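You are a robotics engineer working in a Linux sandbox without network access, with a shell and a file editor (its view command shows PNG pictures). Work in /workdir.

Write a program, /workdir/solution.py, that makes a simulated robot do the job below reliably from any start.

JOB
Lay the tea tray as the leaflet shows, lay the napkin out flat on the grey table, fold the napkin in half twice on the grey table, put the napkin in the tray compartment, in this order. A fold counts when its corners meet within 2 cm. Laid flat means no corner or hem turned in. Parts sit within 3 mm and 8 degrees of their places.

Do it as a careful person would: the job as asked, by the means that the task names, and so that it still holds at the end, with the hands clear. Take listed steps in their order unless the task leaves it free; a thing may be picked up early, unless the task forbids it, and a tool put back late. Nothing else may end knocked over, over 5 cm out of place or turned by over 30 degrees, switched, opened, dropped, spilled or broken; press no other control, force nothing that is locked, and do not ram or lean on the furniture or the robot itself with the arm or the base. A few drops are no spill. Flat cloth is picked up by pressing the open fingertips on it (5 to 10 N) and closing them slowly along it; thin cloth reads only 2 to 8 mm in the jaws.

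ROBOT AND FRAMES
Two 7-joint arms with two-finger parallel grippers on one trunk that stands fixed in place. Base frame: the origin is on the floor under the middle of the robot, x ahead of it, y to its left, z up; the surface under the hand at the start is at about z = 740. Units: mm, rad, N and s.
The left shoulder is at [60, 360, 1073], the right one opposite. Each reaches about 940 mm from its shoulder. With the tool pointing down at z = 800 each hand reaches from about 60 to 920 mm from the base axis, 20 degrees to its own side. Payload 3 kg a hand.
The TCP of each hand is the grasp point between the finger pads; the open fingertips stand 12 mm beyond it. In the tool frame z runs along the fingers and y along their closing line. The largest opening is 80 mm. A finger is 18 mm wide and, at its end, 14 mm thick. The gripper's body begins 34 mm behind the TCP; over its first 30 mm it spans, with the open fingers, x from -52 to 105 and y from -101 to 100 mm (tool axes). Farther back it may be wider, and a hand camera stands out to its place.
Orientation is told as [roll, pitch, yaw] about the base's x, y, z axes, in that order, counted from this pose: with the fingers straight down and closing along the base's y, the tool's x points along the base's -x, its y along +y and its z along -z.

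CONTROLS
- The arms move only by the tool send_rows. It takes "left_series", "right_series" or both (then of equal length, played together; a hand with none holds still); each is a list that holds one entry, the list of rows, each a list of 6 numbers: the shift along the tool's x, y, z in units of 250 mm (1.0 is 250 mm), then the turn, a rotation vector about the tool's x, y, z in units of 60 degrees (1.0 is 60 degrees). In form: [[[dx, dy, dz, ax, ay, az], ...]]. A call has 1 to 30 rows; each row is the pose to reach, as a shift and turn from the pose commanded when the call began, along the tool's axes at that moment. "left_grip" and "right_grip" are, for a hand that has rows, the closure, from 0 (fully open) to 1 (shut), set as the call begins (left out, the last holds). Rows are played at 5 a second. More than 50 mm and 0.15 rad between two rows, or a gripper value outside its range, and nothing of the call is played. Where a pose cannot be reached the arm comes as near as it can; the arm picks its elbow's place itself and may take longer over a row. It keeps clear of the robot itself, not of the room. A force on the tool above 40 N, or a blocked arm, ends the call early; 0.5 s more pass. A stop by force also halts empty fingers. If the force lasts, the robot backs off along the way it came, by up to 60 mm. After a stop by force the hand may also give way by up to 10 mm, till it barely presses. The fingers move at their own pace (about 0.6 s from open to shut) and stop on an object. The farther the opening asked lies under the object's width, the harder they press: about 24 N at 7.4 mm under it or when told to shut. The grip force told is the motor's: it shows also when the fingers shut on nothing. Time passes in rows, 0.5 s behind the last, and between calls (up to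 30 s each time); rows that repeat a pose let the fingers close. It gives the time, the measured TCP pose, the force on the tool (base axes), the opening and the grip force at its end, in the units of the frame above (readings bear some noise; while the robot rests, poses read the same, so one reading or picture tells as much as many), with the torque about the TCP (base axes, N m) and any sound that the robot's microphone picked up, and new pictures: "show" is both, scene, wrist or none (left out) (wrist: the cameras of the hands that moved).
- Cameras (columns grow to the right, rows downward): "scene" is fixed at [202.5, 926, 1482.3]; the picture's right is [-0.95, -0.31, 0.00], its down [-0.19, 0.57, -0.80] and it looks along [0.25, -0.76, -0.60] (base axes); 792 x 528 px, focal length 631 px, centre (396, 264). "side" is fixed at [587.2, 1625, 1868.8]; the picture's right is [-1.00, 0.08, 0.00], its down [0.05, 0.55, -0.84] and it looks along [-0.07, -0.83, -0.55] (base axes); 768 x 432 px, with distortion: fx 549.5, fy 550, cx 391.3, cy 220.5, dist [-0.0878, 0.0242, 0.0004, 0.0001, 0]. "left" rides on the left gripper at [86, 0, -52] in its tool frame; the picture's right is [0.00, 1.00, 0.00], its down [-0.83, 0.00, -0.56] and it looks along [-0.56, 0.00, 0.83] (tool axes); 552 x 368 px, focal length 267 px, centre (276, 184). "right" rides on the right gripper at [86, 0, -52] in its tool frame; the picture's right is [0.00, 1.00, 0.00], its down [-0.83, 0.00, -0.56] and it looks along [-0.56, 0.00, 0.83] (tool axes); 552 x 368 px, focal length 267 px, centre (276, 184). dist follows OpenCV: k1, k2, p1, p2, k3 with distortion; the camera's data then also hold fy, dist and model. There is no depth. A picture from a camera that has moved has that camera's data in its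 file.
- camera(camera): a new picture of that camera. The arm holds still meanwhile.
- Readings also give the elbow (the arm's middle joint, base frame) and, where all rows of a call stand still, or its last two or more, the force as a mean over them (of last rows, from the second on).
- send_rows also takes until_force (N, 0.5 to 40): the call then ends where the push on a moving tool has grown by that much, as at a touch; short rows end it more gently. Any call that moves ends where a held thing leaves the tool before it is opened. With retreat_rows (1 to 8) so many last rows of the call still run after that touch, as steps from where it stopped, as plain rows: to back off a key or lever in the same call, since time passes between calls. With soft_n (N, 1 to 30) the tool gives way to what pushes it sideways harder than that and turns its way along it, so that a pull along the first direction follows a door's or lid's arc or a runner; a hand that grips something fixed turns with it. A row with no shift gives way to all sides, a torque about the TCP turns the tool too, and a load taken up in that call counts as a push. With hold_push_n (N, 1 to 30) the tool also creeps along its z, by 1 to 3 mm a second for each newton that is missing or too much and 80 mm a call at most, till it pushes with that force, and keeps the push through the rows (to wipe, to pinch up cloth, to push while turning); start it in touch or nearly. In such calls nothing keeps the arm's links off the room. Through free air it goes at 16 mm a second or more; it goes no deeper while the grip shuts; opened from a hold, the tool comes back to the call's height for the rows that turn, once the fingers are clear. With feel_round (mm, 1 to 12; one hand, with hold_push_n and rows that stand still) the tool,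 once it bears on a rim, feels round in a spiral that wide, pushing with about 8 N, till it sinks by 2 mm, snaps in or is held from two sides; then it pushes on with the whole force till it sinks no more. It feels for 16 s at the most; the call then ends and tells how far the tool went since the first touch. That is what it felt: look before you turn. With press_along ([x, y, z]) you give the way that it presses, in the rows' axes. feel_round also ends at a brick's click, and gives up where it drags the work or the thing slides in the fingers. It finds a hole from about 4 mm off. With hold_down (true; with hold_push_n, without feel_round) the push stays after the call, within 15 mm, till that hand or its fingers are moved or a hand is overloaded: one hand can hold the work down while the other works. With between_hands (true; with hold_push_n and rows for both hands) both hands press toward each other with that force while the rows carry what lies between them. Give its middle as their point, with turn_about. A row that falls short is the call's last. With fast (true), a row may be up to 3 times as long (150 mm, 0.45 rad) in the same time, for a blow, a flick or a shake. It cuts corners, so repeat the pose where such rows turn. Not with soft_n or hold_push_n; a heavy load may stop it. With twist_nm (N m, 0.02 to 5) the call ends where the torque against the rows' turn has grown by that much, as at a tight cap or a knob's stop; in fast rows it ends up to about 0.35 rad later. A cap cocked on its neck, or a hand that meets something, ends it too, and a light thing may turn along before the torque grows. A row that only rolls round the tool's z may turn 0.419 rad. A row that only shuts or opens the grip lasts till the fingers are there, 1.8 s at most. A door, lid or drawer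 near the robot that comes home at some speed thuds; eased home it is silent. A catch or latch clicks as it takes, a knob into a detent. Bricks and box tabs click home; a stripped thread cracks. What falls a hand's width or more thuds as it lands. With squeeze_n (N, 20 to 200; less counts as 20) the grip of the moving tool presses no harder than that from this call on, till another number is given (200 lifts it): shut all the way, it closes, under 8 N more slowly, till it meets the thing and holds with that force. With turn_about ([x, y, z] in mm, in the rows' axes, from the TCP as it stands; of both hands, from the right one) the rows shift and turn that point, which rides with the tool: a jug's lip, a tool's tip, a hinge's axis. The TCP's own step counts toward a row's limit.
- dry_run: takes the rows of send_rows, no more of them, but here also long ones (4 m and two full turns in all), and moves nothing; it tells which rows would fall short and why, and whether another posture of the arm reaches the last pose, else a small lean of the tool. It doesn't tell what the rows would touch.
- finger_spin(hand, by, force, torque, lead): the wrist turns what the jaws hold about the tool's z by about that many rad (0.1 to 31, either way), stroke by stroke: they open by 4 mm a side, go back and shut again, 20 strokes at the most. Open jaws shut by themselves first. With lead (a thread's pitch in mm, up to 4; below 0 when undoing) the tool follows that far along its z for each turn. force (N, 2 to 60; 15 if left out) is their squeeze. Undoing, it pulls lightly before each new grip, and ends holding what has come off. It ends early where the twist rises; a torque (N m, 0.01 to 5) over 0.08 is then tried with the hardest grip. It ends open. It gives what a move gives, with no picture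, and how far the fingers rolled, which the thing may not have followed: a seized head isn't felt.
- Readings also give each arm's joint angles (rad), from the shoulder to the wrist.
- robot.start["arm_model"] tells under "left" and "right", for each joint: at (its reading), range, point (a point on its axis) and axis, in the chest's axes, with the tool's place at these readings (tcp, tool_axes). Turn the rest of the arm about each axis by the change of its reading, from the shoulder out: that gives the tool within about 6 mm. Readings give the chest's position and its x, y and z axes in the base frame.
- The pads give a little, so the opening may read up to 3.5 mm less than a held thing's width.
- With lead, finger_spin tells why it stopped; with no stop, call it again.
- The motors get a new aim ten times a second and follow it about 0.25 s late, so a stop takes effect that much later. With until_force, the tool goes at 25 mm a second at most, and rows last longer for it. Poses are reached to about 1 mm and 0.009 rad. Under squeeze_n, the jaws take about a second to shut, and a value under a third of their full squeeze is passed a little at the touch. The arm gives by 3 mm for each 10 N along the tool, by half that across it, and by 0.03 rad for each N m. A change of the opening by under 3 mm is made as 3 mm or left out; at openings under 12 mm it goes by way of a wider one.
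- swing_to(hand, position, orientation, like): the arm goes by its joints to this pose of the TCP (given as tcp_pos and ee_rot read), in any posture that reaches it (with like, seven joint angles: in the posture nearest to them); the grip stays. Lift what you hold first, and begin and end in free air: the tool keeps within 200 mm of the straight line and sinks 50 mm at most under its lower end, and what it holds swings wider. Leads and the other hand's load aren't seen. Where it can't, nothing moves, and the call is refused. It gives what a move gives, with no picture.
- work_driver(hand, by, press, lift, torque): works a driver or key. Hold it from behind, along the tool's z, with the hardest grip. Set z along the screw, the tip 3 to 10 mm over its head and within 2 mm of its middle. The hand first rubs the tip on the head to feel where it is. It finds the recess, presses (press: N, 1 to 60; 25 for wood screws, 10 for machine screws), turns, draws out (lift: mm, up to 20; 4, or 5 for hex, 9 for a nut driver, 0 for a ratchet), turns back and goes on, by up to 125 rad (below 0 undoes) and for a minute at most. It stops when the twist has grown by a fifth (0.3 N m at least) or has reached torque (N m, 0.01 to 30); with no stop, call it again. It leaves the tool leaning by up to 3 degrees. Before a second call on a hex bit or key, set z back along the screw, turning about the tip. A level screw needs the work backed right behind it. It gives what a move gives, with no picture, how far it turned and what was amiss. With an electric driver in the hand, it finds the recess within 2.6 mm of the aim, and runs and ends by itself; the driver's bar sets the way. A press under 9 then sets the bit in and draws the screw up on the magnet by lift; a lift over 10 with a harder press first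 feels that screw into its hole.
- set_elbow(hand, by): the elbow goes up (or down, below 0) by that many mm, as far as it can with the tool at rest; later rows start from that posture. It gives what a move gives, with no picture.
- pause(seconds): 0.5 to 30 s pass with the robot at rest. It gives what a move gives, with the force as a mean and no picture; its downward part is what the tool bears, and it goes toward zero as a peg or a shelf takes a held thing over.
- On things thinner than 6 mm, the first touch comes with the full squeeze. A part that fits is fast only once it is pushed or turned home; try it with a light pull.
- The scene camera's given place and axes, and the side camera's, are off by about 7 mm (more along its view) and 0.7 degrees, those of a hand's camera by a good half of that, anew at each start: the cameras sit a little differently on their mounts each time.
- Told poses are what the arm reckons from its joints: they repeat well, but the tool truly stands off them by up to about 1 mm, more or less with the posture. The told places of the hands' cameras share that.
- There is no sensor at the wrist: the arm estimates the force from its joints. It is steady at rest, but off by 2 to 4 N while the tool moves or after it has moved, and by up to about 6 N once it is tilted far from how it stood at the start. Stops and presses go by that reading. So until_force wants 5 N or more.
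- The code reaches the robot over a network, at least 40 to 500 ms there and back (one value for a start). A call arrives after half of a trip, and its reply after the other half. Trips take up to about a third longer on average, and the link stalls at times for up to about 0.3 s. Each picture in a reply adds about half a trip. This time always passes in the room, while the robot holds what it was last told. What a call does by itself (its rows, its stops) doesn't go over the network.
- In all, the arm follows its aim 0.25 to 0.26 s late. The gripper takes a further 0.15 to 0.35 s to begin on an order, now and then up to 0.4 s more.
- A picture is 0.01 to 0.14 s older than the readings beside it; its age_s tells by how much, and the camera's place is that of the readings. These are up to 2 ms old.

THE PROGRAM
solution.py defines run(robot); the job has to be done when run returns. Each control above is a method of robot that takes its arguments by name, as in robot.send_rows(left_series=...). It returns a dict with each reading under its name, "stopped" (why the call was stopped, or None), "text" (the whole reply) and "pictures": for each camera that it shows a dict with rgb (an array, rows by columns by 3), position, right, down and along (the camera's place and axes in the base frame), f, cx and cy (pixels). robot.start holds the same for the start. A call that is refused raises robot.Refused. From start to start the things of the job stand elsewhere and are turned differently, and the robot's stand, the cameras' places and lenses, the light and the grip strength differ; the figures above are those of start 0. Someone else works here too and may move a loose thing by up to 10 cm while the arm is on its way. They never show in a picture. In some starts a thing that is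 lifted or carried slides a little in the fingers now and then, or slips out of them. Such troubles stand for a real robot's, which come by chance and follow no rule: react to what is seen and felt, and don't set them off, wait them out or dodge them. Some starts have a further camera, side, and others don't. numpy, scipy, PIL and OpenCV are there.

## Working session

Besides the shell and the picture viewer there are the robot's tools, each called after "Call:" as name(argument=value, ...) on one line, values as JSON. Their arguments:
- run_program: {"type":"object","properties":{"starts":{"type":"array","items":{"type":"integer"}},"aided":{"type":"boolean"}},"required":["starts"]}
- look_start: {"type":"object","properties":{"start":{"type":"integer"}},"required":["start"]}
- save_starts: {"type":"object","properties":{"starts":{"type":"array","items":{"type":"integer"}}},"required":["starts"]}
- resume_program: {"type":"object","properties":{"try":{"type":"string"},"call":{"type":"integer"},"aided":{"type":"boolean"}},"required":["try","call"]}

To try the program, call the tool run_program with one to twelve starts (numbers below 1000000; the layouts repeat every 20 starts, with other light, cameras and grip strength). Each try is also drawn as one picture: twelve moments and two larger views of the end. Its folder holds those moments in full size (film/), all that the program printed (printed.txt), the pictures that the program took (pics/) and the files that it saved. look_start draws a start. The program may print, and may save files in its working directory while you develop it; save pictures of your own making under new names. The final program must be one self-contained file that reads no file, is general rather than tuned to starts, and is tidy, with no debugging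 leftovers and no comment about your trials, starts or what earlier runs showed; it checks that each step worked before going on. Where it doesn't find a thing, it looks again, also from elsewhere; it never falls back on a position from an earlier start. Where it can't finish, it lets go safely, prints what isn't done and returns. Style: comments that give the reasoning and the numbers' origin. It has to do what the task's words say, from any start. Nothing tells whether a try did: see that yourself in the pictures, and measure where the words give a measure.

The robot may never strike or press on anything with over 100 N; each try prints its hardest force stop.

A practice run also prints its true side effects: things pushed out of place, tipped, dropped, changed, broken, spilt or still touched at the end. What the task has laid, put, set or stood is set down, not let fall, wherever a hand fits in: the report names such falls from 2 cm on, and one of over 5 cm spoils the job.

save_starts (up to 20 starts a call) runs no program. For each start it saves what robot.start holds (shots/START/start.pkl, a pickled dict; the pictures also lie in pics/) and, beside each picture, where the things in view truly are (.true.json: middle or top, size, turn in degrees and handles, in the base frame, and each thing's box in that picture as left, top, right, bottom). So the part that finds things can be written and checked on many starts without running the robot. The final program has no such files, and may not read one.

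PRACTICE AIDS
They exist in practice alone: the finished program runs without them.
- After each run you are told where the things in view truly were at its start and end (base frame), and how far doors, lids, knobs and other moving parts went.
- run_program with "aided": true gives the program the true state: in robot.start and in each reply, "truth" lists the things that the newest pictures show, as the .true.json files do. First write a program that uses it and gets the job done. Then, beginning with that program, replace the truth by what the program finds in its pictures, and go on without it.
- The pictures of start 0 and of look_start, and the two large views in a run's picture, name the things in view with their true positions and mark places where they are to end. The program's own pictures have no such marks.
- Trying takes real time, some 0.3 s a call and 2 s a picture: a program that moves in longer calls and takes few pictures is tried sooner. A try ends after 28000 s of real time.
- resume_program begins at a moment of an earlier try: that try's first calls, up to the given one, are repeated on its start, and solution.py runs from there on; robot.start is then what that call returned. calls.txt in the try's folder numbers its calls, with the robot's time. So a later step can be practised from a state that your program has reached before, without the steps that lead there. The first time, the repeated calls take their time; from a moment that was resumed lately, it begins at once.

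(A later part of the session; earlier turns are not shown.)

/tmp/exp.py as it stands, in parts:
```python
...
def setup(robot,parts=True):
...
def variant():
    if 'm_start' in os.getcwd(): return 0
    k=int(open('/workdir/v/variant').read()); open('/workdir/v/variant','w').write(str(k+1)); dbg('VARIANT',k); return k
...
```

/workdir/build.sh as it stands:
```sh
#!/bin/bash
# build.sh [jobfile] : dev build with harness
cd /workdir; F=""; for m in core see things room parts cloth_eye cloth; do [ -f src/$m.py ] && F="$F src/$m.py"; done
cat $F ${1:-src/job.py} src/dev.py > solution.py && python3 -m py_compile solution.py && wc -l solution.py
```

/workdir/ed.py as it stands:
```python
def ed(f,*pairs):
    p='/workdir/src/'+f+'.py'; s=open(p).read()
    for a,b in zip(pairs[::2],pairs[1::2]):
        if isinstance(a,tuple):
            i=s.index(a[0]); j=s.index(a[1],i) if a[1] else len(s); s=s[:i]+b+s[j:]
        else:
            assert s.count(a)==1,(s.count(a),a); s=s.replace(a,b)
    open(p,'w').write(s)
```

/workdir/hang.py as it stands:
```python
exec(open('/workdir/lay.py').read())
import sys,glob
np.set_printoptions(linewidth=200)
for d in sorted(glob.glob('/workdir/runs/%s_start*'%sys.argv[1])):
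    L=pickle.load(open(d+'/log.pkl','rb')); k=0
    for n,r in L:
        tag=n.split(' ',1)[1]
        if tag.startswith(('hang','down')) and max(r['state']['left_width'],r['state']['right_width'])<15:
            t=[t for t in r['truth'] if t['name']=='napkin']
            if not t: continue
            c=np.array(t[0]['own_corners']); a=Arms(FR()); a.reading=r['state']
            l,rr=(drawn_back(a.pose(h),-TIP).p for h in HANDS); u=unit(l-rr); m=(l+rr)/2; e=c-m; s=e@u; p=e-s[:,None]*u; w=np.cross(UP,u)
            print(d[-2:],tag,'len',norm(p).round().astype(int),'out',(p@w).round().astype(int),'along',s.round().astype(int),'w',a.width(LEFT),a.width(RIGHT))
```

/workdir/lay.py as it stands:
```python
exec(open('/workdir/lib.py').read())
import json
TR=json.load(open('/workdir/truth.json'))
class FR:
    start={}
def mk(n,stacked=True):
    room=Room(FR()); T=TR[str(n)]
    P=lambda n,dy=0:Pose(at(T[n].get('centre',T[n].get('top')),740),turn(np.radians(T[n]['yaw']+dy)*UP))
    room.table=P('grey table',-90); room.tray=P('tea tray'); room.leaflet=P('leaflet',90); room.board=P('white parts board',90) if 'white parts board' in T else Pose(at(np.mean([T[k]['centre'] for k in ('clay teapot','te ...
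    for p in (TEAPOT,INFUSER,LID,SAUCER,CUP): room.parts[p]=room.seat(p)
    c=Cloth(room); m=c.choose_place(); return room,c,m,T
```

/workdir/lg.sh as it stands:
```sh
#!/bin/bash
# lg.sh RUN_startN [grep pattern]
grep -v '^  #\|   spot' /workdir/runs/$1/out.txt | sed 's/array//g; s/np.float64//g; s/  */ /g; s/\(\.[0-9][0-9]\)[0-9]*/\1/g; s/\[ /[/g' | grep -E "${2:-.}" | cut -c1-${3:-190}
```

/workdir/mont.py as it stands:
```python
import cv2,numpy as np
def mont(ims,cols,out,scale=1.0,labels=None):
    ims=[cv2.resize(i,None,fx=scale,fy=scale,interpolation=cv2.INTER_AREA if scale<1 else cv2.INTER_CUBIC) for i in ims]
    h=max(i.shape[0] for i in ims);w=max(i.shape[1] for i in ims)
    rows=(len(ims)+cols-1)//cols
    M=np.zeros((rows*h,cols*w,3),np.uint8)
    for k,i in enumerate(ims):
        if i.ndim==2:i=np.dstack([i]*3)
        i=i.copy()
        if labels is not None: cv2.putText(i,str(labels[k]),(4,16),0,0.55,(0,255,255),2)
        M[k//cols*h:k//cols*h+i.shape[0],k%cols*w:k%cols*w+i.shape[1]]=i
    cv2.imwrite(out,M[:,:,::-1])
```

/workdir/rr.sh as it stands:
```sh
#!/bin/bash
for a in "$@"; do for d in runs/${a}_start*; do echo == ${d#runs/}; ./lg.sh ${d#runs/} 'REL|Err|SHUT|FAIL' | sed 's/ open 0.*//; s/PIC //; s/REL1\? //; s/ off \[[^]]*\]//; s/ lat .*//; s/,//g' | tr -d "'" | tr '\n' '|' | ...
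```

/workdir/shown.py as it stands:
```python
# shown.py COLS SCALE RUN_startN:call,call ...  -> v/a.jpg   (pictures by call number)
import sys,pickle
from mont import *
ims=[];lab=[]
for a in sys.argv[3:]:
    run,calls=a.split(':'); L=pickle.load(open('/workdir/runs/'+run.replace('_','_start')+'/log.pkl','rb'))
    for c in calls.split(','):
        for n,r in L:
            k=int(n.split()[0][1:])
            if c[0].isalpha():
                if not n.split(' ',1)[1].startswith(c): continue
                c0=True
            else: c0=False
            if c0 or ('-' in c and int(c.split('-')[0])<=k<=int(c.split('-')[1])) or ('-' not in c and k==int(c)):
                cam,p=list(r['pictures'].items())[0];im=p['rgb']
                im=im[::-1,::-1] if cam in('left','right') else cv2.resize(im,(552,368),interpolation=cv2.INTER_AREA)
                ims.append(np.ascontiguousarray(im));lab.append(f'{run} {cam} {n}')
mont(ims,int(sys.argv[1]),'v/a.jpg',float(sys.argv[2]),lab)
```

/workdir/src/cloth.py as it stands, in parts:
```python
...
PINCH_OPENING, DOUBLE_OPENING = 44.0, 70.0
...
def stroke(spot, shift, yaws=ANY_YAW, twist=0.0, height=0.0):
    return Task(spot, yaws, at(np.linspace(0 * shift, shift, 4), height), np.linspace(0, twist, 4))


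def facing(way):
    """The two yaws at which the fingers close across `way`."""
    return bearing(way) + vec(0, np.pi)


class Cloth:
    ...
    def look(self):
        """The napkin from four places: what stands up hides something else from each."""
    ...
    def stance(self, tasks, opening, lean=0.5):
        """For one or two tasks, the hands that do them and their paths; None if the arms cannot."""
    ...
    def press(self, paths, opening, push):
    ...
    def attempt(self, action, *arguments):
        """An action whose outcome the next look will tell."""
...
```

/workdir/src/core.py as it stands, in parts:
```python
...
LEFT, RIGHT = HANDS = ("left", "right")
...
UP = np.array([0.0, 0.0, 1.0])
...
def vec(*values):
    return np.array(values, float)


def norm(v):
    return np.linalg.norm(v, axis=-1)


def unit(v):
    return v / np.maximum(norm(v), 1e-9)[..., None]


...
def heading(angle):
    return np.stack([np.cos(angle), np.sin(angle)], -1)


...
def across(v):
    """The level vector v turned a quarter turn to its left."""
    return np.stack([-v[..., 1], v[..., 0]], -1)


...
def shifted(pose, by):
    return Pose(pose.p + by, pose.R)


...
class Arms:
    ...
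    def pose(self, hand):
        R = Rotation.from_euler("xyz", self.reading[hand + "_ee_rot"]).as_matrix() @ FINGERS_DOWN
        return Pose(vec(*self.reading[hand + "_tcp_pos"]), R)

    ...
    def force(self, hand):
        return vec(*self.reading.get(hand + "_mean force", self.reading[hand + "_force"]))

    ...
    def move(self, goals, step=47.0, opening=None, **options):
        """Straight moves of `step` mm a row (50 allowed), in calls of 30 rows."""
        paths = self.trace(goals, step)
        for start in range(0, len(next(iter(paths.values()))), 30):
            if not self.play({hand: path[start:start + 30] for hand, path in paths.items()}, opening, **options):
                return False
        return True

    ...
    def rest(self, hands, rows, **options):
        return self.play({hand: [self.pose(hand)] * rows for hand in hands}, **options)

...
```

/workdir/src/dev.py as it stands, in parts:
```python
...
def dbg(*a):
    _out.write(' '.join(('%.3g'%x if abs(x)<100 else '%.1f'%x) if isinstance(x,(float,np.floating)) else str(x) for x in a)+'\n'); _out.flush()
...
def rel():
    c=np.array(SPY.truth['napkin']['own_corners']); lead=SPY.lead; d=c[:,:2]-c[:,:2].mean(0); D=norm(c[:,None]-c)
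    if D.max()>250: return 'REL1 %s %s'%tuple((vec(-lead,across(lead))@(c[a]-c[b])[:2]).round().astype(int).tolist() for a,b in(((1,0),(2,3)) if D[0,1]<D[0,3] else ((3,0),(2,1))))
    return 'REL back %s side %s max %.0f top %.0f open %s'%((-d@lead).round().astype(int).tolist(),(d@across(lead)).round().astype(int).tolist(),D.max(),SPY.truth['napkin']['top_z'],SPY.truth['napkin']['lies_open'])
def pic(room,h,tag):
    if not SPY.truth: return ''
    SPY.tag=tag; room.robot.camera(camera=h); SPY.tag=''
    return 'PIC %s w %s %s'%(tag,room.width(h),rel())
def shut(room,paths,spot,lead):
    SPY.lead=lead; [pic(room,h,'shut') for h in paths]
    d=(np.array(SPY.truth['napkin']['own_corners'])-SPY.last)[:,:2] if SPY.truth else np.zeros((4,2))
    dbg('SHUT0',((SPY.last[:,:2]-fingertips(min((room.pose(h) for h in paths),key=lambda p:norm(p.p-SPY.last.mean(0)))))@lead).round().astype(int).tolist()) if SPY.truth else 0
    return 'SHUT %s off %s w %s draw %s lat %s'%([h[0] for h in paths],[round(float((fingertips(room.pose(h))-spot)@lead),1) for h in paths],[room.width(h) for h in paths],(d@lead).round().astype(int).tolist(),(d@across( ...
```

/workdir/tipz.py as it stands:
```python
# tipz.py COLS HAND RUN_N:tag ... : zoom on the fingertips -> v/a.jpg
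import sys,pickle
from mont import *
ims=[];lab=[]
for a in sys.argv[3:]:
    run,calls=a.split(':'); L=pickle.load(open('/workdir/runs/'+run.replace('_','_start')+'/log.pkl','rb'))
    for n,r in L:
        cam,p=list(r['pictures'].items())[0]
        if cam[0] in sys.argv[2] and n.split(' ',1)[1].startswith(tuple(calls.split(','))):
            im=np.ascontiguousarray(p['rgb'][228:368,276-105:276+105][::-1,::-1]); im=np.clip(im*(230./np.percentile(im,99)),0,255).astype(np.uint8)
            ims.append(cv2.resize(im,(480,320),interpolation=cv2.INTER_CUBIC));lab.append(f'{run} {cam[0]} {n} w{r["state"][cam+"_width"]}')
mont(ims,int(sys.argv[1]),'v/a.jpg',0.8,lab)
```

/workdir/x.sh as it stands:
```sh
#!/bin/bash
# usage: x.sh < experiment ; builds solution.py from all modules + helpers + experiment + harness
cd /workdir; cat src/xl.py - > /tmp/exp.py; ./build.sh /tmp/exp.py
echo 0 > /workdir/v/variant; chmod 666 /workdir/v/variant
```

```bash
cd /workdir
cat > /tmp/e8.py <<'E'
def run(robot):
    global DOUBLE_OPENING,LANDING
    room,c=setup(robot,True); DOUBLE_OPENING,G,W,P,O=[(42,15,44,15,0),(42,15,44,15,0),(42,15,44,8,3),(42,15,44,8,-3)][variant()]
    LANDING=[(a/1.35,h) for a,h in [(-170,160),(-60,100),(50,50),(75,15)]]
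    def pinch(paths,opening,push):
        c.press(paths,opening,push)
        room.rest(paths,2,opening=G,hold_push_n=push)
        room.move({h:[shifted(room.pose(h),z*UP) for z in (2,4,6,9,14)] for h in paths})
        room.rest(paths,3,opening=W); dbg(shut(room,paths,oc,L[0]))
        room.move({h:shifted(p[0],-1*UP) for h,p in paths.items()},step=2)
        for _ in range(3):
            room.rest(paths,3,hold_push_n=P)
            if all(room.force(h)[2]>P-2.5 for h in paths): break
        room.rest(paths,2,opening=24,hold_push_n=P); dbg(shut(room,paths,oc,L[0]))
        room.rest(paths,2,opening=0,hold_push_n=P)
    c.pinch=pinch
    sheet=c.look(); oc=SPY.last[:,:2].mean(0); ml=sheet.mirror_line; L=[0]
    def mirror(side,spare):
        l=ml(side,spare); L[0]=n=across(l[1]-l[0]); return l+n*((oc-l[0])@n+O)
    sheet.mirror_line=mirror
    c.attempt(c.fold,sheet,2); dbg(pic(room,LEFT,'end'),pic(room,RIGHT,'end')[:0])
E
python3 - <<'E'
from ed import ed
ed('cloth','share * (opening * 0.64 + 8) *','share * (36 if number == 1 else 53) *')
E
./x.sh < /tmp/e8.py
```

```text
2018 solution.py
```

Call:
resume_program(try="063_start24", call=138, aided=true)

```text
start 24: the program ran to its end; ended at 345 s after 41 calls; force stops 0; side effects: none; picture: runs/078_start24/film.png
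truly, at the start (base frame, mm): tea tray middle [487.0, -267.0, 752.0], turned -155.0 degrees; clay teapot middle [574.0, 445.0, 779.0], turned -70.0 degrees; tea infuser middle [434.0, 510.0, 773.0], turned -89.0 degrees; teapot lid middle [435.0, 426.0, 763.0], turned -89.0 degrees; cup saucer middle [319.0, 388.0, 756.0], turned 29.0 degrees; tea cup middle [351.0, 514.0, 769.0], turned -89.0 degrees; napkin middle [508.0, 66.0, 761.0], its own corners [[414.0, 42.0, 741.0], [453.0, 141.0, 741.0], [524.0, 125.0, 743.0], [541.0, -47.0, 741.0]], 28% lying open; grey table top [585.0, 58.0, 740.0], turned 90.0 degrees; tray compartment top [464.0, -217.0, 748.0], turned -155.0 degrees; leaflet middle [809.0, 93.0, 873.0], turned -90.0 degrees
truly, at the end (base frame, mm): tea tray middle [487.0, -267.0, 752.0], turned -155.0 degrees; clay teapot middle [574.0, 445.0, 779.0], turned -70.0 degrees; tea infuser middle [434.0, 510.0, 773.0], turned -89.0 degrees; teapot lid middle [435.0, 426.0, 763.0], turned -89.0 degrees; cup saucer middle [319.0, 388.0, 756.0], turned 29.0 degrees; tea cup middle [351.0, 514.0, 769.0], turned -89.0 degrees; napkin middle [549.0, 132.0, 744.0], its own corners [[506.0, 29.0, 745.0], [507.0, 32.0, 741.0], [529.0, 25.0, 741.0], [529.0, 25.0, 742.0]], 27% lying open; grey table top [585.0, 58.0, 740.0], turned 90.0 degrees; tray compartment top [464.0, -217.0, 748.0], turned -155.0 degrees; leaflet middle [816.0, 95.0, 873.0], turned -91.0 degrees; white parts board middle [449.0, 469.0, 744.0], turned -89.0 degrees
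```

Call:
resume_program(try="064_start13", call=149, aided=true)

```text
start 13: the program ran to its end; ended at 366 s after 42 calls; force stops 0; side effects: none; picture: runs/079_start13/film.png
truly, at the start (base frame, mm): tea tray middle [512.0, -479.0, 752.0], turned 5.0 degrees; clay teapot middle [593.0, 273.0, 776.0], turned 35.0 degrees; tea infuser middle [342.0, 188.0, 773.0], turned 162.0 degrees; teapot lid middle [436.0, 341.0, 761.0], turned -153.0 degrees; cup saucer middle [319.0, 268.0, 756.0], turned -97.0 degrees; tea cup middle [321.0, 371.0, 763.0], turned -172.0 degrees; napkin middle [526.0, -53.0, 757.0], its own corners [[439.0, -66.0, 741.0], [486.0, 32.0, 741.0], [578.0, 22.0, 747.0], [536.0, -169.0, 741.0]], 26% lying open; grey table top [585.0, -92.0, 740.0], turned 90.0 degrees; tray compartment top [516.0, -534.0, 748.0], turned 5.0 degrees; leaflet middle [770.0, -33.0, 873.0], turned -93.0 degrees; white parts board middle [435.0, 242.0, 744.0], turned -95.0 degrees
truly, at the end (base frame, mm): tea tray middle [512.0, -479.0, 752.0], turned 5.0 degrees; clay teapot middle [593.0, 277.0, 776.0], turned 32.0 degrees; tea infuser middle [342.0, 190.0, 773.0], turned 164.0 degrees; teapot lid middle [433.0, 346.0, 761.0], turned -154.0 degrees; cup saucer middle [317.0, 269.0, 756.0], turned -96.0 degrees; tea cup middle [321.0, 371.0, 763.0], turned -172.0 degrees; napkin middle [428.0, -63.0, 743.0], its own corners [[536.0, -95.0, 741.0], [533.0, -89.0, 745.0], [529.0, -97.0, 751.0], [529.0, -100.0, 741.0]], 27% lying open; grey table top [585.0, -92.0, 740.0], turned 90.0 degrees; tray compartment top [516.0, -534.0, 748.0], turned 5.0 degrees; white parts board middle [434.0, 246.0, 744.0], turned -94.0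 degrees; leaflet middle [770.0, -33.0, 873.0], turned -93.0 degrees
```

```bash
cd /workdir; ./rr.sh 078 079; python3 hang.py 078; python3 hang.py 079; python3 tipz.py 4 r 078_24:shut 079_13:shut; cp v/a.jpg v/b.jpg; python3 tipz.py 4 rl 078_24:shut 079_13:shut
```

```text
== 078_start24
SHUT0 [-163 161 164 -162]|SHUT [l r] w [44.2 44.2] draw [14 -9 -10 16]
SHUT0 [-165 159 161 -165]|SHUT [l r] w [23.5 22.4] draw [26 -17 -19 28]
SHUT0 [-165 158 161 -165]|SHUT [l r] w [2.7 5.1] draw [36 -25 -29 38]|hang w 2.7 back [13 -5 -20 12] side [9 6 -8 -6] max 41|down w 2.7 back [18 0 -18 0] side [7 7 -8 -6] max 39|iron w 29.6 back [10 8 -9 -9] side [6 8 -7 -7] max 24|end w 29.6 back [10 8 -9 -9] side [6 8 -7 -7] max 24|
== 079_start13
SHUT0 [163 -164 -162 161]|SHUT [r l] w [43.9 43.7] draw [-14 10 12 -14]
SHUT0 [165 -162 -160 163]|SHUT [r l] w [23.6 24.1] draw [-26 18 19 -26]
SHUT0 [166 -161 -160 164]|SHUT [r l] w [4.1 2.5] draw [-35 26 30 -35]|hang w 2.7 back [-15 13 21 -20] side [4 -8 2 2] max 41|down w 2.5 back [0 4 5 -10] side [2 -4 -1 3] max 17|iron w 29.7 back [4 4 -3 -4] side [2 -5 0 2] max 12|end w 29.5 back [4 4 -3 -5] side [2 -5 0 3] max 12|
24 hang len [147 142 131 127] out [  7 -10 -26   6] along [-67 -69 -83 -81] w 2.7 2.4
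24 down len [138 121 103 121] out [138 120 102 120] along [-75 -74 -90 -88] w 2.7 2.4
13 hang len [138 138 134 133] out [ 13 -14 -22  18] along [-80 -68 -78 -78] w 2.5 2.7
13 down len [127 131 131 118] out [-126 -131 -131 -117] along [-78 -72 -76 -80] w 2.5 2.7
```

View /workdir/v/a.jpg

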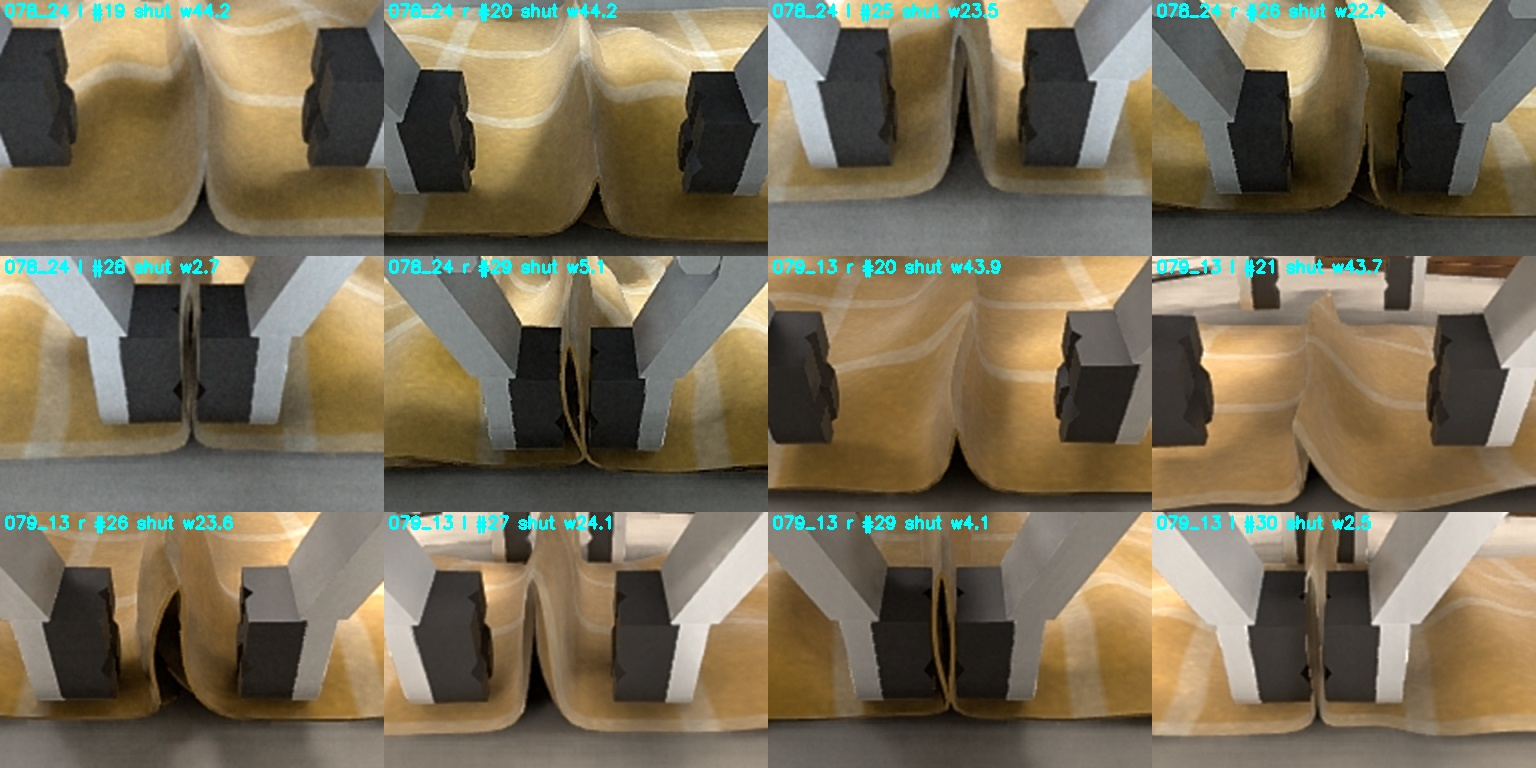

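```bash
cd /workdir
cat > /tmp/e8.py <<'E'
def run(robot):
    global DOUBLE_OPENING,LANDING
    room,c=setup(robot,True); DOUBLE_OPENING,G,W,G2,H,O=[(42,15,44,30,9,0),(42,15,44,30,9,0)][variant()]; P=15
    LANDING=[(a/1.35,h) for a,h in [(-170,170),(-60,105),(50,50),(75,15)]]
    def pinch(paths,opening,push):
        up=lambda:room.move({h:[shifted(room.pose(h),z*UP) for z in (2,4,6,9,14)] for h in paths})
        c.press(paths,opening,push)
        room.rest(paths,2,opening=G,hold_push_n=push)
        up()
        room.rest(paths,3,opening=W)
        room.move({h:shifted(p[0],-1*UP) for h,p in paths.items()},step=2)
        for _ in range(3):
            room.rest(paths,3,hold_push_n=P)
            if all(room.force(h)[2]>P-2.5 for h in paths): break
        room.rest(paths,2,opening=G2,hold_push_n=P); up()
        room.move({h:shifted(p[0],H*UP) for h,p in paths.items()}); dbg(shut(room,paths,oc,L[0]))
        room.rest(paths,3,opening=14); dbg(shut(room,paths,oc,L[0]))
        room.rest(paths,4,opening=0)
    c.pinch=pinch
    sheet=c.look(); oc=SPY.last[:,:2].mean(0); ml=sheet.mirror_line; L=[0]
    def mirror(side,spare):
        l=ml(side,spare); L[0]=n=across(l[1]-l[0]); return l+n*((oc-l[0])@n+O)
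    sheet.mirror_line=mirror
    c.attempt(c.fold,sheet,2); dbg(pic(room,LEFT,'end'),pic(room,RIGHT,'end')[:0])
E
cat > rr.sh <<'E'
#!/bin/bash
for a in "$@"; do for d in runs/${a}_start*; do echo -n "== ${d#runs/} "; ./lg.sh ${d#runs/} 'PIC (down|end)|Err|SHUT |FAIL' | sed 's/ open 0.*//; s/PIC //; s/REL1\? //; s/ off \[[^]]*\]//; s/ lat .*//; s/,//g' | tr -d "'" | tr '\n' '|' ; echo; done; python3 hang.py $a | grep hang; done
E
./x.sh < /tmp/e8.py
```

```text
2021 solution.py
```

Call:
resume_program(try="063_start24", call=138, aided=true)

```text
start 24: the program ran to its end; ended at 344 s after 43 calls; force stops 0; side effects: none; picture: runs/080_start24/film.png
truly, at the start (base frame, mm): tea tray middle [487.0, -267.0, 752.0], turned -155.0 degrees; clay teapot middle [574.0, 445.0, 779.0], turned -70.0 degrees; tea infuser middle [434.0, 510.0, 773.0], turned -89.0 degrees; teapot lid middle [435.0, 426.0, 763.0], turned -89.0 degrees; cup saucer middle [319.0, 388.0, 756.0], turned 29.0 degrees; tea cup middle [351.0, 514.0, 769.0], turned -89.0 degrees; napkin middle [508.0, 66.0, 761.0], its own corners [[414.0, 42.0, 741.0], [453.0, 141.0, 741.0], [524.0, 125.0, 743.0], [541.0, -47.0, 741.0]], 28% lying open; grey table top [585.0, 58.0, 740.0], turned 90.0 degrees; tray compartment top [464.0, -217.0, 748.0], turned -155.0 degrees; leaflet middle [809.0, 93.0, 873.0], turned -90.0 degrees
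truly, at the end (base frame, mm): tea tray middle [487.0, -267.0, 752.0], turned -155.0 degrees; clay teapot middle [574.0, 445.0, 779.0], turned -70.0 degrees; tea infuser middle [434.0, 510.0, 773.0], turned -89.0 degrees; teapot lid middle [435.0, 426.0, 763.0], turned -89.0 degrees; cup saucer middle [319.0, 388.0, 756.0], turned 29.0 degrees; tea cup middle [351.0, 514.0, 769.0], turned -89.0 degrees; napkin middle [537.0, 127.0, 742.0], its own corners [[498.0, 23.0, 741.0], [497.0, 27.0, 741.0], [506.0, 24.0, 741.0], [504.0, 22.0, 745.0]], 26% lying open; grey table top [585.0, 58.0, 740.0], turned 90.0 degrees; tray compartment top [464.0, -217.0, 748.0], turned -155.0 degrees; leaflet middle [817.0, 94.0, 873.0], turned -91.0 degrees; white parts board middle [449.0, 469.0, 744.0], turned -89.0 degrees
```

Call:
resume_program(try="064_start13", call=149, aided=true)

```text
start 13: the program ran to its end; ended at 369 s after 45 calls; force stops 0; side effects: none; picture: runs/081_start13/film.png
truly, at the start (base frame, mm): tea tray middle [512.0, -479.0, 752.0], turned 5.0 degrees; clay teapot middle [593.0, 273.0, 776.0], turned 35.0 degrees; tea infuser middle [342.0, 188.0, 773.0], turned 162.0 degrees; teapot lid middle [436.0, 341.0, 761.0], turned -153.0 degrees; cup saucer middle [319.0, 268.0, 756.0], turned -97.0 degrees; tea cup middle [321.0, 371.0, 763.0], turned -172.0 degrees; napkin middle [526.0, -53.0, 757.0], its own corners [[439.0, -66.0, 741.0], [486.0, 32.0, 741.0], [578.0, 22.0, 747.0], [536.0, -169.0, 741.0]], 26% lying open; grey table top [585.0, -92.0, 740.0], turned 90.0 degrees; tray compartment top [516.0, -534.0, 748.0], turned 5.0 degrees; leaflet middle [770.0, -33.0, 873.0], turned -93.0 degrees; white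 parts board middle [435.0, 242.0, 744.0], turned -95.0 degrees
truly, at the end (base frame, mm): tea tray middle [512.0, -479.0, 752.0], turned 5.0 degrees; clay teapot middle [593.0, 277.0, 776.0], turned 32.0 degrees; tea infuser middle [342.0, 190.0, 773.0], turned 164.0 degrees; teapot lid middle [433.0, 346.0, 761.0], turned -154.0 degrees; cup saucer middle [317.0, 269.0, 756.0], turned -96.0 degrees; tea cup middle [321.0, 371.0, 763.0], turned -172.0 degrees; napkin middle [435.0, -63.0, 743.0], its own corners [[544.0, -93.0, 741.0], [540.0, -92.0, 744.0], [534.0, -105.0, 750.0], [531.0, -105.0, 741.0]], 27% lying open; grey table top [585.0, -92.0, 740.0], turned 90.0 degrees; tray compartment top [516.0, -534.0, 748.0], turned 5.0 degrees; white parts board middle [434.0, 246.0, 744.0], turned -94.0 degrees; leaflet middle [770.0, -33.0, 873.0], turned -93.0 degrees
```

```bash
cd /workdir; ./rr.sh 080 081; python3 tipz.py 3 r 080_24:shut 081_13:shut
```

```text
== 080_start24 SHUT [l r] w [28.2 29.6] draw [17 -17 -18 19]|SHUT [l r] w [14.3 13.6] draw [17 -17 -18 19]|SHUT [l r] w [2.7 3.1] draw [31 -25 -27 31]|down w 2.7 back [3 1 -6 2] side [0 5 -2 -3] max 9 top 776|end w 29.6 back [3 3 -4 -2] side [0 5 -2 -3] max 9 top 751|
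24 hang len [147 148 145 143] out [  7  -7 -17   9] along [-77 -74 -79 -83] w 2.7 3.1
== 081_start13 SHUT [r l] w [29.3 28.6] draw [-20 18 18 -21]|SHUT [r l] w [14.2 13.7] draw [-20 18 19 -21]|SHUT [r l] w [2.3 2.5] draw [-20 29 30 -27]|down w 2.5 back [4 5 4 -13] side [-1 -3 1 3] max 19 top 779|end w 29.5 back [9 6 -6 -8] side [-2 -5 4 3] max 18 top 766|
13 hang len [150 147 140 134] out [ 16 -14 -21  15] along [-78 -71 -85 -86] w 2.5 2.3
```

View /workdir/v/a.jpg

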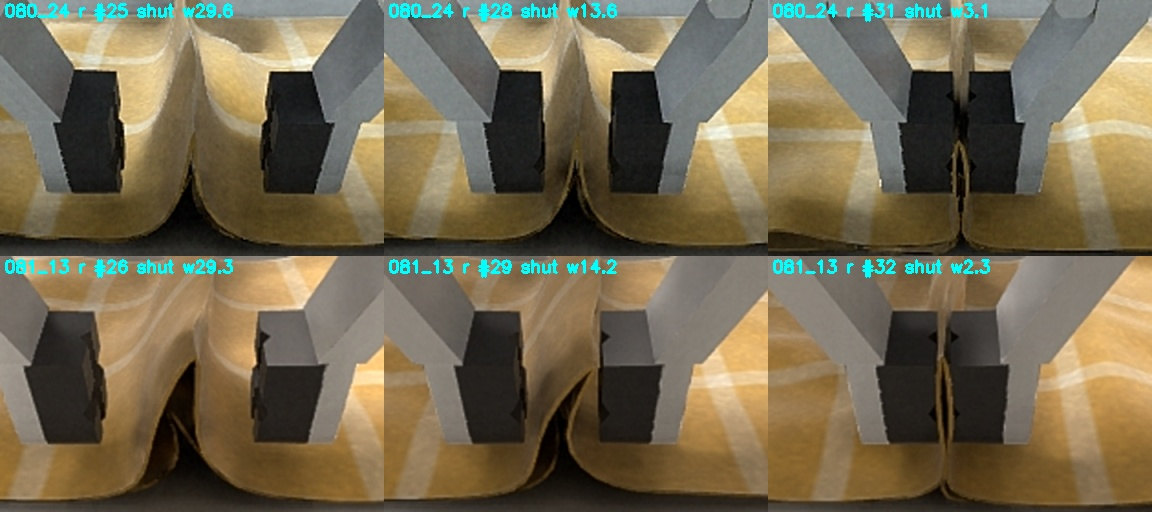

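```bash
cd /workdir
cat > /tmp/e8.py <<'E'
def run(robot):
    global DOUBLE_OPENING,LANDING
    room,c=setup(robot,True); DOUBLE_OPENING,G,W,G2,H,O=[(42,15,44,0,3,0),(42,15,44,0,3,0),(42,15,44,36,6,3),(42,15,44,36,6,3)][variant()]; P=15
    LANDING=[(a/1.35,h) for a,h in [(-170,170),(-60,105),(50,50),(75,15)]]
    def pinch(paths,opening,push):
        up=lambda:room.move({h:[shifted(room.pose(h),z*UP) for z in (2,4,6,9,14)] for h in paths})
        c.press(paths,opening,push)
        room.rest(paths,2,opening=G,hold_push_n=push)
        up()
        if G2:
            room.rest(paths,3,opening=W)
            room.move({h:shifted(p[0],-1*UP) for h,p in paths.items()},step=2)
            for _ in range(3):
                room.rest(paths,3,hold_push_n=P)
                if all(room.force(h)[2]>P-2.5 for h in paths): break
            room.rest(paths,2,opening=G2,hold_push_n=P); up()
        room.move({h:shifted(p[0],H*UP) for h,p in paths.items()}); dbg(shut(room,paths,oc,L[0]))
        room.rest(paths,4,opening=0)
    c.pinch=pinch
    sheet=c.look(); oc=SPY.last[:,:2].mean(0); ml=sheet.mirror_line; L=[0]
    def mirror(side,spare):
        l=ml(side,spare); L[0]=n=across(l[1]-l[0]); return l+n*((oc-l[0])@n+O)
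    sheet.mirror_line=mirror
    c.attempt(c.fold,sheet,2); dbg(pic(room,LEFT,'end'),pic(room,RIGHT,'end')[:0])
E
./x.sh < /tmp/e8.py
```

```text
2021 solution.py
```

Call:
resume_program(try="063_start24", call=138, aided=true)

```text
start 24: the program ran to its end; ended at 332 s after 36 calls; force stops 0; side effects: none; picture: runs/082_start24/film.png
truly, at the start (base frame, mm): tea tray middle [487.0, -267.0, 752.0], turned -155.0 degrees; clay teapot middle [574.0, 445.0, 779.0], turned -70.0 degrees; tea infuser middle [434.0, 510.0, 773.0], turned -89.0 degrees; teapot lid middle [435.0, 426.0, 763.0], turned -89.0 degrees; cup saucer middle [319.0, 388.0, 756.0], turned 29.0 degrees; tea cup middle [351.0, 514.0, 769.0], turned -89.0 degrees; napkin middle [508.0, 66.0, 761.0], its own corners [[414.0, 42.0, 741.0], [453.0, 141.0, 741.0], [524.0, 125.0, 743.0], [541.0, -47.0, 741.0]], 28% lying open; grey table top [585.0, 58.0, 740.0], turned 90.0 degrees; tray compartment top [464.0, -217.0, 748.0], turned -155.0 degrees; leaflet middle [809.0, 93.0, 873.0], turned -90.0 degrees
truly, at the end (base frame, mm): tea tray middle [487.0, -267.0, 752.0], turned -155.0 degrees; clay teapot middle [574.0, 445.0, 779.0], turned -70.0 degrees; tea infuser middle [434.0, 510.0, 773.0], turned -89.0 degrees; teapot lid middle [435.0, 426.0, 763.0], turned -89.0 degrees; cup saucer middle [319.0, 388.0, 756.0], turned 29.0 degrees; tea cup middle [351.0, 514.0, 769.0], turned -89.0 degrees; napkin middle [508.0, 131.0, 748.0], its own corners [[432.0, 74.0, 741.0], [445.0, 85.0, 741.0], [492.0, 17.0, 741.0], [490.0, 19.0, 741.0]], 28% lying open; grey table top [585.0, 58.0, 740.0], turned 90.0 degrees; tray compartment top [464.0, -217.0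, 748.0], turned -155.0 degrees; leaflet middle [818.0, 95.0, 873.0], turned -91.0 degrees; white parts board middle [449.0, 469.0, 744.0], turned -89.0 degrees
```

Call:
resume_program(try="064_start13", call=149, aided=true)

```text
start 13: the program ran to its end; ended at 346 s after 35 calls; force stops 0; side effects: none; picture: runs/083_start13/film.png
truly, at the start (base frame, mm): tea tray middle [512.0, -479.0, 752.0], turned 5.0 degrees; clay teapot middle [593.0, 273.0, 776.0], turned 35.0 degrees; tea infuser middle [342.0, 188.0, 773.0], turned 162.0 degrees; teapot lid middle [436.0, 341.0, 761.0], turned -153.0 degrees; cup saucer middle [319.0, 268.0, 756.0], turned -97.0 degrees; tea cup middle [321.0, 371.0, 763.0], turned -172.0 degrees; napkin middle [526.0, -53.0, 757.0], its own corners [[439.0, -66.0, 741.0], [486.0, 32.0, 741.0], [578.0, 22.0, 747.0], [536.0, -169.0, 741.0]], 26% lying open; grey table top [585.0, -92.0, 740.0], turned 90.0 degrees; tray compartment top [516.0, -534.0, 748.0], turned 5.0 degrees; leaflet middle [770.0, -33.0, 873.0], turned -93.0 degrees; white parts board middle [435.0, 242.0, 744.0], turned -95.0 degrees
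truly, at the end (base frame, mm): tea tray middle [512.0, -479.0, 752.0], turned 5.0 degrees; clay teapot middle [593.0, 277.0, 776.0], turned 32.0 degrees; tea infuser middle [342.0, 190.0, 773.0], turned 164.0 degrees; teapot lid middle [433.0, 346.0, 761.0], turned -154.0 degrees; cup saucer middle [317.0, 269.0, 756.0], turned -96.0 degrees; tea cup middle [321.0, 371.0, 763.0], turned -172.0 degrees; napkin middle [482.0, -40.0, 743.0], its own corners [[451.0, -148.0, 749.0], [454.0, -127.0, 740.0], [466.0, -142.0, 741.0], [458.0, -145.0, 748.0]], 27% lying open; grey table top [585.0, -92.0, 740.0], turned 90.0 degrees; tray compartment top [516.0, -534.0, 748.0], turned 5.0 degrees; leaflet middle [770.0, -33.0, 873.0], turned -93.0 degrees; white parts board middle [434.0, 246.0, 744.0], turned -94.0 degrees
```

Call:
resume_program(try="063_start24", call=138, aided=true)

```text
start 24: the program ran to its end; ended at 342 s after 41 calls; force stops 0; side effects: none; picture: runs/084_start24/film.png
truly, at the start (base frame, mm): tea tray middle [487.0, -267.0, 752.0], turned -155.0 degrees; clay teapot middle [574.0, 445.0, 779.0], turned -70.0 degrees; tea infuser middle [434.0, 510.0, 773.0], turned -89.0 degrees; teapot lid middle [435.0, 426.0, 763.0], turned -89.0 degrees; cup saucer middle [319.0, 388.0, 756.0], turned 29.0 degrees; tea cup middle [351.0, 514.0, 769.0], turned -89.0 degrees; napkin middle [508.0, 66.0, 761.0], its own corners [[414.0, 42.0, 741.0], [453.0, 141.0, 741.0], [524.0, 125.0, 743.0], [541.0, -47.0, 741.0]], 28% lying open; grey table top [585.0, 58.0, 740.0], turned 90.0 degrees; tray compartment top [464.0, -217.0, 748.0], turned -155.0 degrees; leaflet middle [809.0, 93.0, 873.0], turned -90.0 degrees
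truly, at the end (base frame, mm): tea tray middle [487.0, -267.0, 752.0], turned -155.0 degrees; clay teapot middle [574.0, 445.0, 779.0], turned -70.0 degrees; tea infuser middle [434.0, 510.0, 773.0], turned -89.0 degrees; teapot lid middle [435.0, 426.0, 763.0], turned -89.0 degrees; cup saucer middle [319.0, 388.0, 756.0], turned 29.0 degrees; tea cup middle [351.0, 514.0, 769.0], turned -89.0 degrees; napkin middle [538.0, 137.0, 743.0], its own corners [[487.0, 44.0, 746.0], [487.0, 34.0, 741.0], [505.0, 31.0, 741.0], [502.0, 43.0, 745.0]], 28% lying open; grey table top [585.0, 58.0, 740.0], turned 90.0 degrees; tray compartment top [464.0, -217.0, 748.0], turned -155.0 degrees; leaflet middle [817.0, 95.0, 873.0], turned -91.0 degrees; white parts board middle [449.0, 469.0, 744.0], turned -89.0 degrees
```

Call:
resume_program(try="064_start13", call=149, aided=true)

```text
start 13: the program ran to its end; ended at 365 s after 41 calls; force stops 0; side effects: none; picture: runs/085_start13/film.png
truly, at the start (base frame, mm): tea tray middle [512.0, -479.0, 752.0], turned 5.0 degrees; clay teapot middle [593.0, 273.0, 776.0], turned 35.0 degrees; tea infuser middle [342.0, 188.0, 773.0], turned 162.0 degrees; teapot lid middle [436.0, 341.0, 761.0], turned -153.0 degrees; cup saucer middle [319.0, 268.0, 756.0], turned -97.0 degrees; tea cup middle [321.0, 371.0, 763.0], turned -172.0 degrees; napkin middle [526.0, -53.0, 757.0], its own corners [[439.0, -66.0, 741.0], [486.0, 32.0, 741.0], [578.0, 22.0, 747.0], [536.0, -169.0, 741.0]], 26% lying open; grey table top [585.0, -92.0, 740.0], turned 90.0 degrees; tray compartment top [516.0, -534.0, 748.0], turned 5.0 degrees; leaflet middle [770.0, -33.0, 873.0], turned -93.0 degrees; white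 parts board middle [435.0, 242.0, 744.0], turned -95.0 degrees
truly, at the end (base frame, mm): tea tray middle [512.0, -479.0, 752.0], turned 5.0 degrees; clay teapot middle [593.0, 277.0, 776.0], turned 32.0 degrees; tea infuser middle [342.0, 190.0, 773.0], turned 164.0 degrees; teapot lid middle [433.0, 346.0, 761.0], turned -154.0 degrees; cup saucer middle [317.0, 269.0, 756.0], turned -96.0 degrees; tea cup middle [321.0, 371.0, 763.0], turned -172.0 degrees; napkin middle [433.0, -61.0, 742.0], its own corners [[540.0, -93.0, 741.0], [539.0, -89.0, 744.0], [535.0, -96.0, 750.0], [533.0, -96.0, 741.0]], 26% lying open; grey table top [585.0, -92.0, 740.0], turned 90.0 degrees; tray compartment top [516.0, -534.0, 748.0], turned 5.0 degrees; white parts board middle [434.0, 246.0, 744.0], turned -94.0 degrees; leaflet middle [770.0, -33.0, 873.0], turned -93.0 degrees
```

```bash
cd /workdir; ./rr.sh 082 083 084 085; python3 tipz.py 4 r 082_24:shut 083_13:shut 084_24:shut 085_13:shut
```

```text
== 082_start24 SHUT [l r] w [16.0 14.6] draw [13 -9 -10 14]|SHUT [l r] w [2.0 2.0] draw [12 -9 -15 13]|down w 2.0 back [15 -1 -14 0] side [35 42 -41 -36] max 84 top 784|end w 30.3 back [19 2 -11 -10] side [37 41 -40 -38] max 83 top 783|
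24 hang len [173 176 150 149] out [ 15 -36 -11  12] along [-39 -23 -80 -79] w 2.0 2.0
== 083_start13 SHUT [l r] w [14.8 15.1] draw [13 -11 -12 14]|SHUT [l r] w [2.2 2.2] draw [13 -14 -15 14]|down w 2.2 back [11 -8 -12 9] side [-5 14 -5 -4] max 27 top 771|end w 30.2 back [9 -3 -7 1] side [-4 13 -5 -4] max 23 top 761|
13 hang len [154 151 148 143] out [  7 -16 -22  18] along [-82 -73 -79 -83] w 2.2 2.2
== 084_start24 SHUT [l r] w [34.3 36.4] draw [14 -14 -15 16]|SHUT [l r] w [1.7 2.7] draw [22 -17 -25 31]|down w 1.7 back [11 3 -13 -1] side [0 7 -1 -6] max 24 top 778|end w 29.9 back [5 9 -6 -8] side [9 0 -11 2] max 23 top 756|
24 hang len [153 154 139 136] out [ 14  -8 -10  10] along [-74 -69 -82 -79] w 1.7 2.7
== 085_start13 SHUT [r l] w [35.8 34.4] draw [-16 18 18 -17]|SHUT [r l] w [3.1 2.5] draw [-26 31 32 -25]|down w 2.5 back [1 3 4 -8] side [1 -2 1 0] max 14 top 776|end w 29.5 back [3 4 -3 -4] side [1 -3 1 0] max 11 top 755|
13 hang len [144 144 141 141] out [ 17  -9 -16  17] along [-78 -72 -80 -78] w 2.5 3.1
```

View /workdir/v/a.jpg

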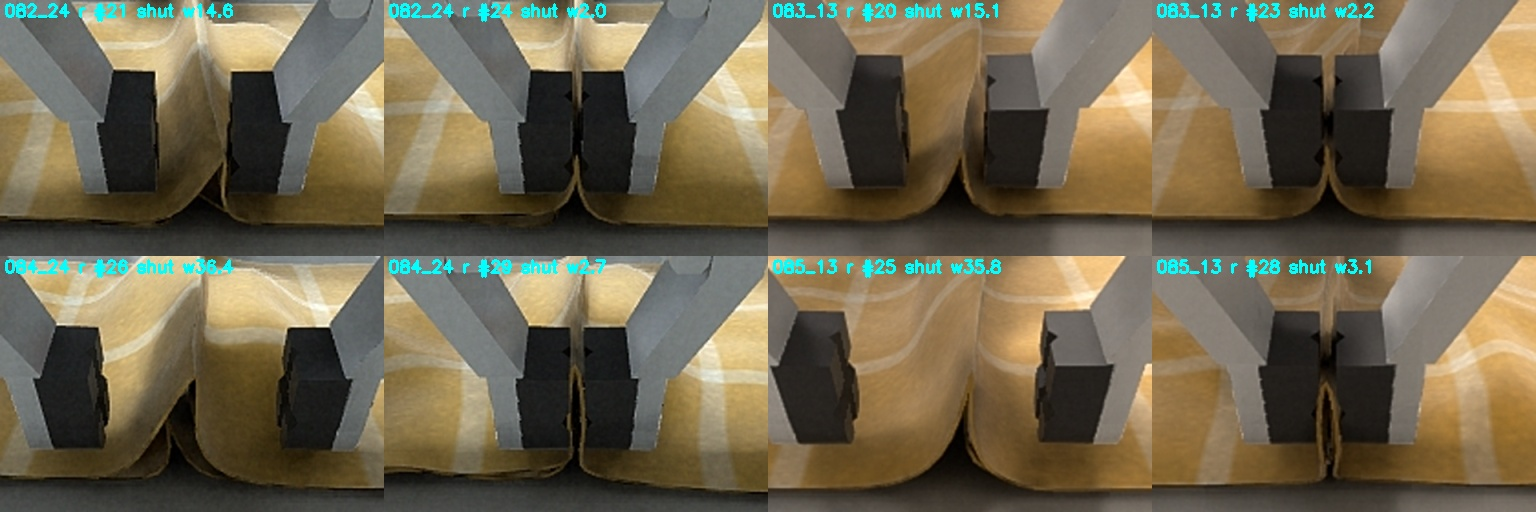

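```bash
cd /workdir; python3 shown.py 3 0.9 078_24:end 081_13:end 084_24:end
```

```text
(no output)
```

View /workdir/v/a.jpg

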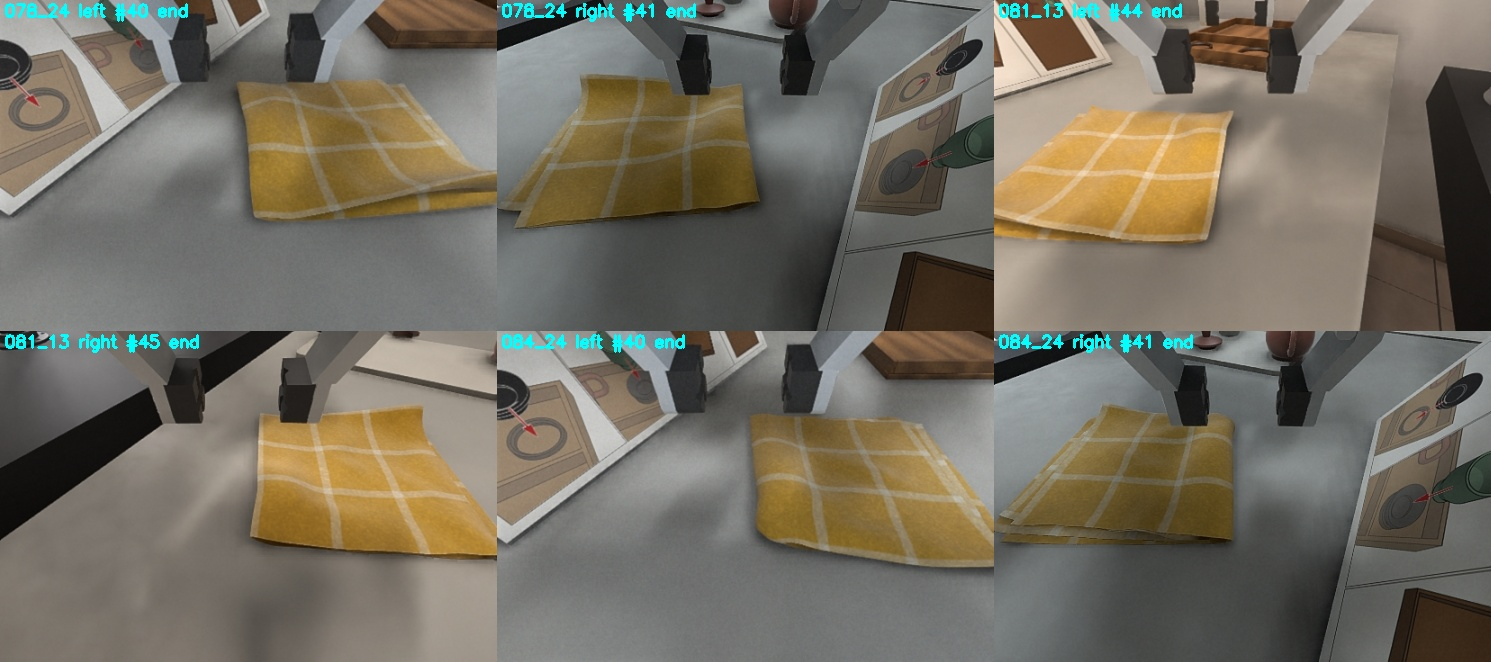

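```bash
cd /workdir; tail -qn1 runs/078_start24/calls.txt runs/081_start13/calls.txt runs/084_start24/calls.txt runs/083_start13/calls.txt | cut -c1-100
cat > /tmp/e9.py <<'E'
def run(robot):
    room,c=setup(robot,True); SPY.lead=vec(1,0)
    sheet=c.look(); oc=SPY.last[:,:2].mean(0)
    k=norm(sheet.tips-oc).argmin(); O,C=sheet.tips[k],sheet.tips[k-2]
    E,F=sorted([sheet.tips[k-1],sheet.tips[k-3]],key=lambda p:-(p-O)@heading(np.radians(118)))
    SPY.lead=unit(F-O); dbg('P start',rel())
    u,v=unit(C-E),unit(O-E)
    for name,spot in (('E',E+12*u+7*v),('mid',E+60*u+7*v),('E2',E+12*u+25*v),('back',E+12*u+60*v),('C',C-10*u+8*v),('E',E+12*u+7*v)):
        paths=c.stance([stroke(spot,0*u,facing(v))],0)
        if not paths: dbg('P nostance',name); continue
        c.attempt(c.press,paths,0,8); dbg('P',name,pic(room,list(paths)[0],'end'))
E
./x.sh < /tmp/e9.py
```

```text
179 344.9 s camera
194 369.1 s camera
179 341.6 s camera
184 345.8 s camera
2008 solution.py
```

Call:
resume_program(try="078_start24", call=179, aided=true)

```text
start 24: the program ran to its end; ended at 436 s after 52 calls; force stops 0; side effects: none; picture: runs/086_start24/film.png
truly, at the start (base frame, mm): tea tray middle [487.0, -267.0, 752.0], turned -155.0 degrees; clay teapot middle [574.0, 445.0, 779.0], turned -70.0 degrees; tea infuser middle [434.0, 510.0, 773.0], turned -89.0 degrees; teapot lid middle [435.0, 426.0, 763.0], turned -89.0 degrees; cup saucer middle [319.0, 388.0, 756.0], turned 29.0 degrees; tea cup middle [351.0, 514.0, 769.0], turned -89.0 degrees; napkin middle [508.0, 66.0, 761.0], its own corners [[414.0, 42.0, 741.0], [453.0, 141.0, 741.0], [524.0, 125.0, 743.0], [541.0, -47.0, 741.0]], 28% lying open; grey table top [585.0, 58.0, 740.0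], turned 90.0 degrees; tray compartment top [464.0, -217.0, 748.0], turned -155.0 degrees; leaflet middle [809.0, 93.0, 873.0], turned -90.0 degrees
truly, at the end (base frame, mm): tea tray middle [487.0, -267.0, 752.0], turned -155.0 degrees; clay teapot middle [574.0, 445.0, 779.0], turned -70.0 degrees; tea infuser middle [434.0, 510.0, 773.0], turned -89.0 degrees; teapot lid middle [435.0, 426.0, 763.0], turned -89.0 degrees; cup saucer middle [319.0, 388.0, 756.0], turned 29.0 degrees; tea cup middle [351.0, 514.0, 769.0], turned -89.0 degrees; napkin middle [550.0, 132.0, 743.0], its own corners [[511.0, 27.0, 745.0], [506.0, 34.0, 741.0], [526.0, 27.0, 741.0], [534.0, 24.0, 741.0]], 27% lying open; grey table top [585.0, 58.0, 740.0], turned 90.0 degrees; tray compartment top [464.0, -217.0, 748.0], turned -155.0 degrees; white parts board middle [449.0, 469.0, 744.0], turned -89.0 degrees; leaflet middle [816.0, 95.0, 873.0], turned -91.0 degrees
```

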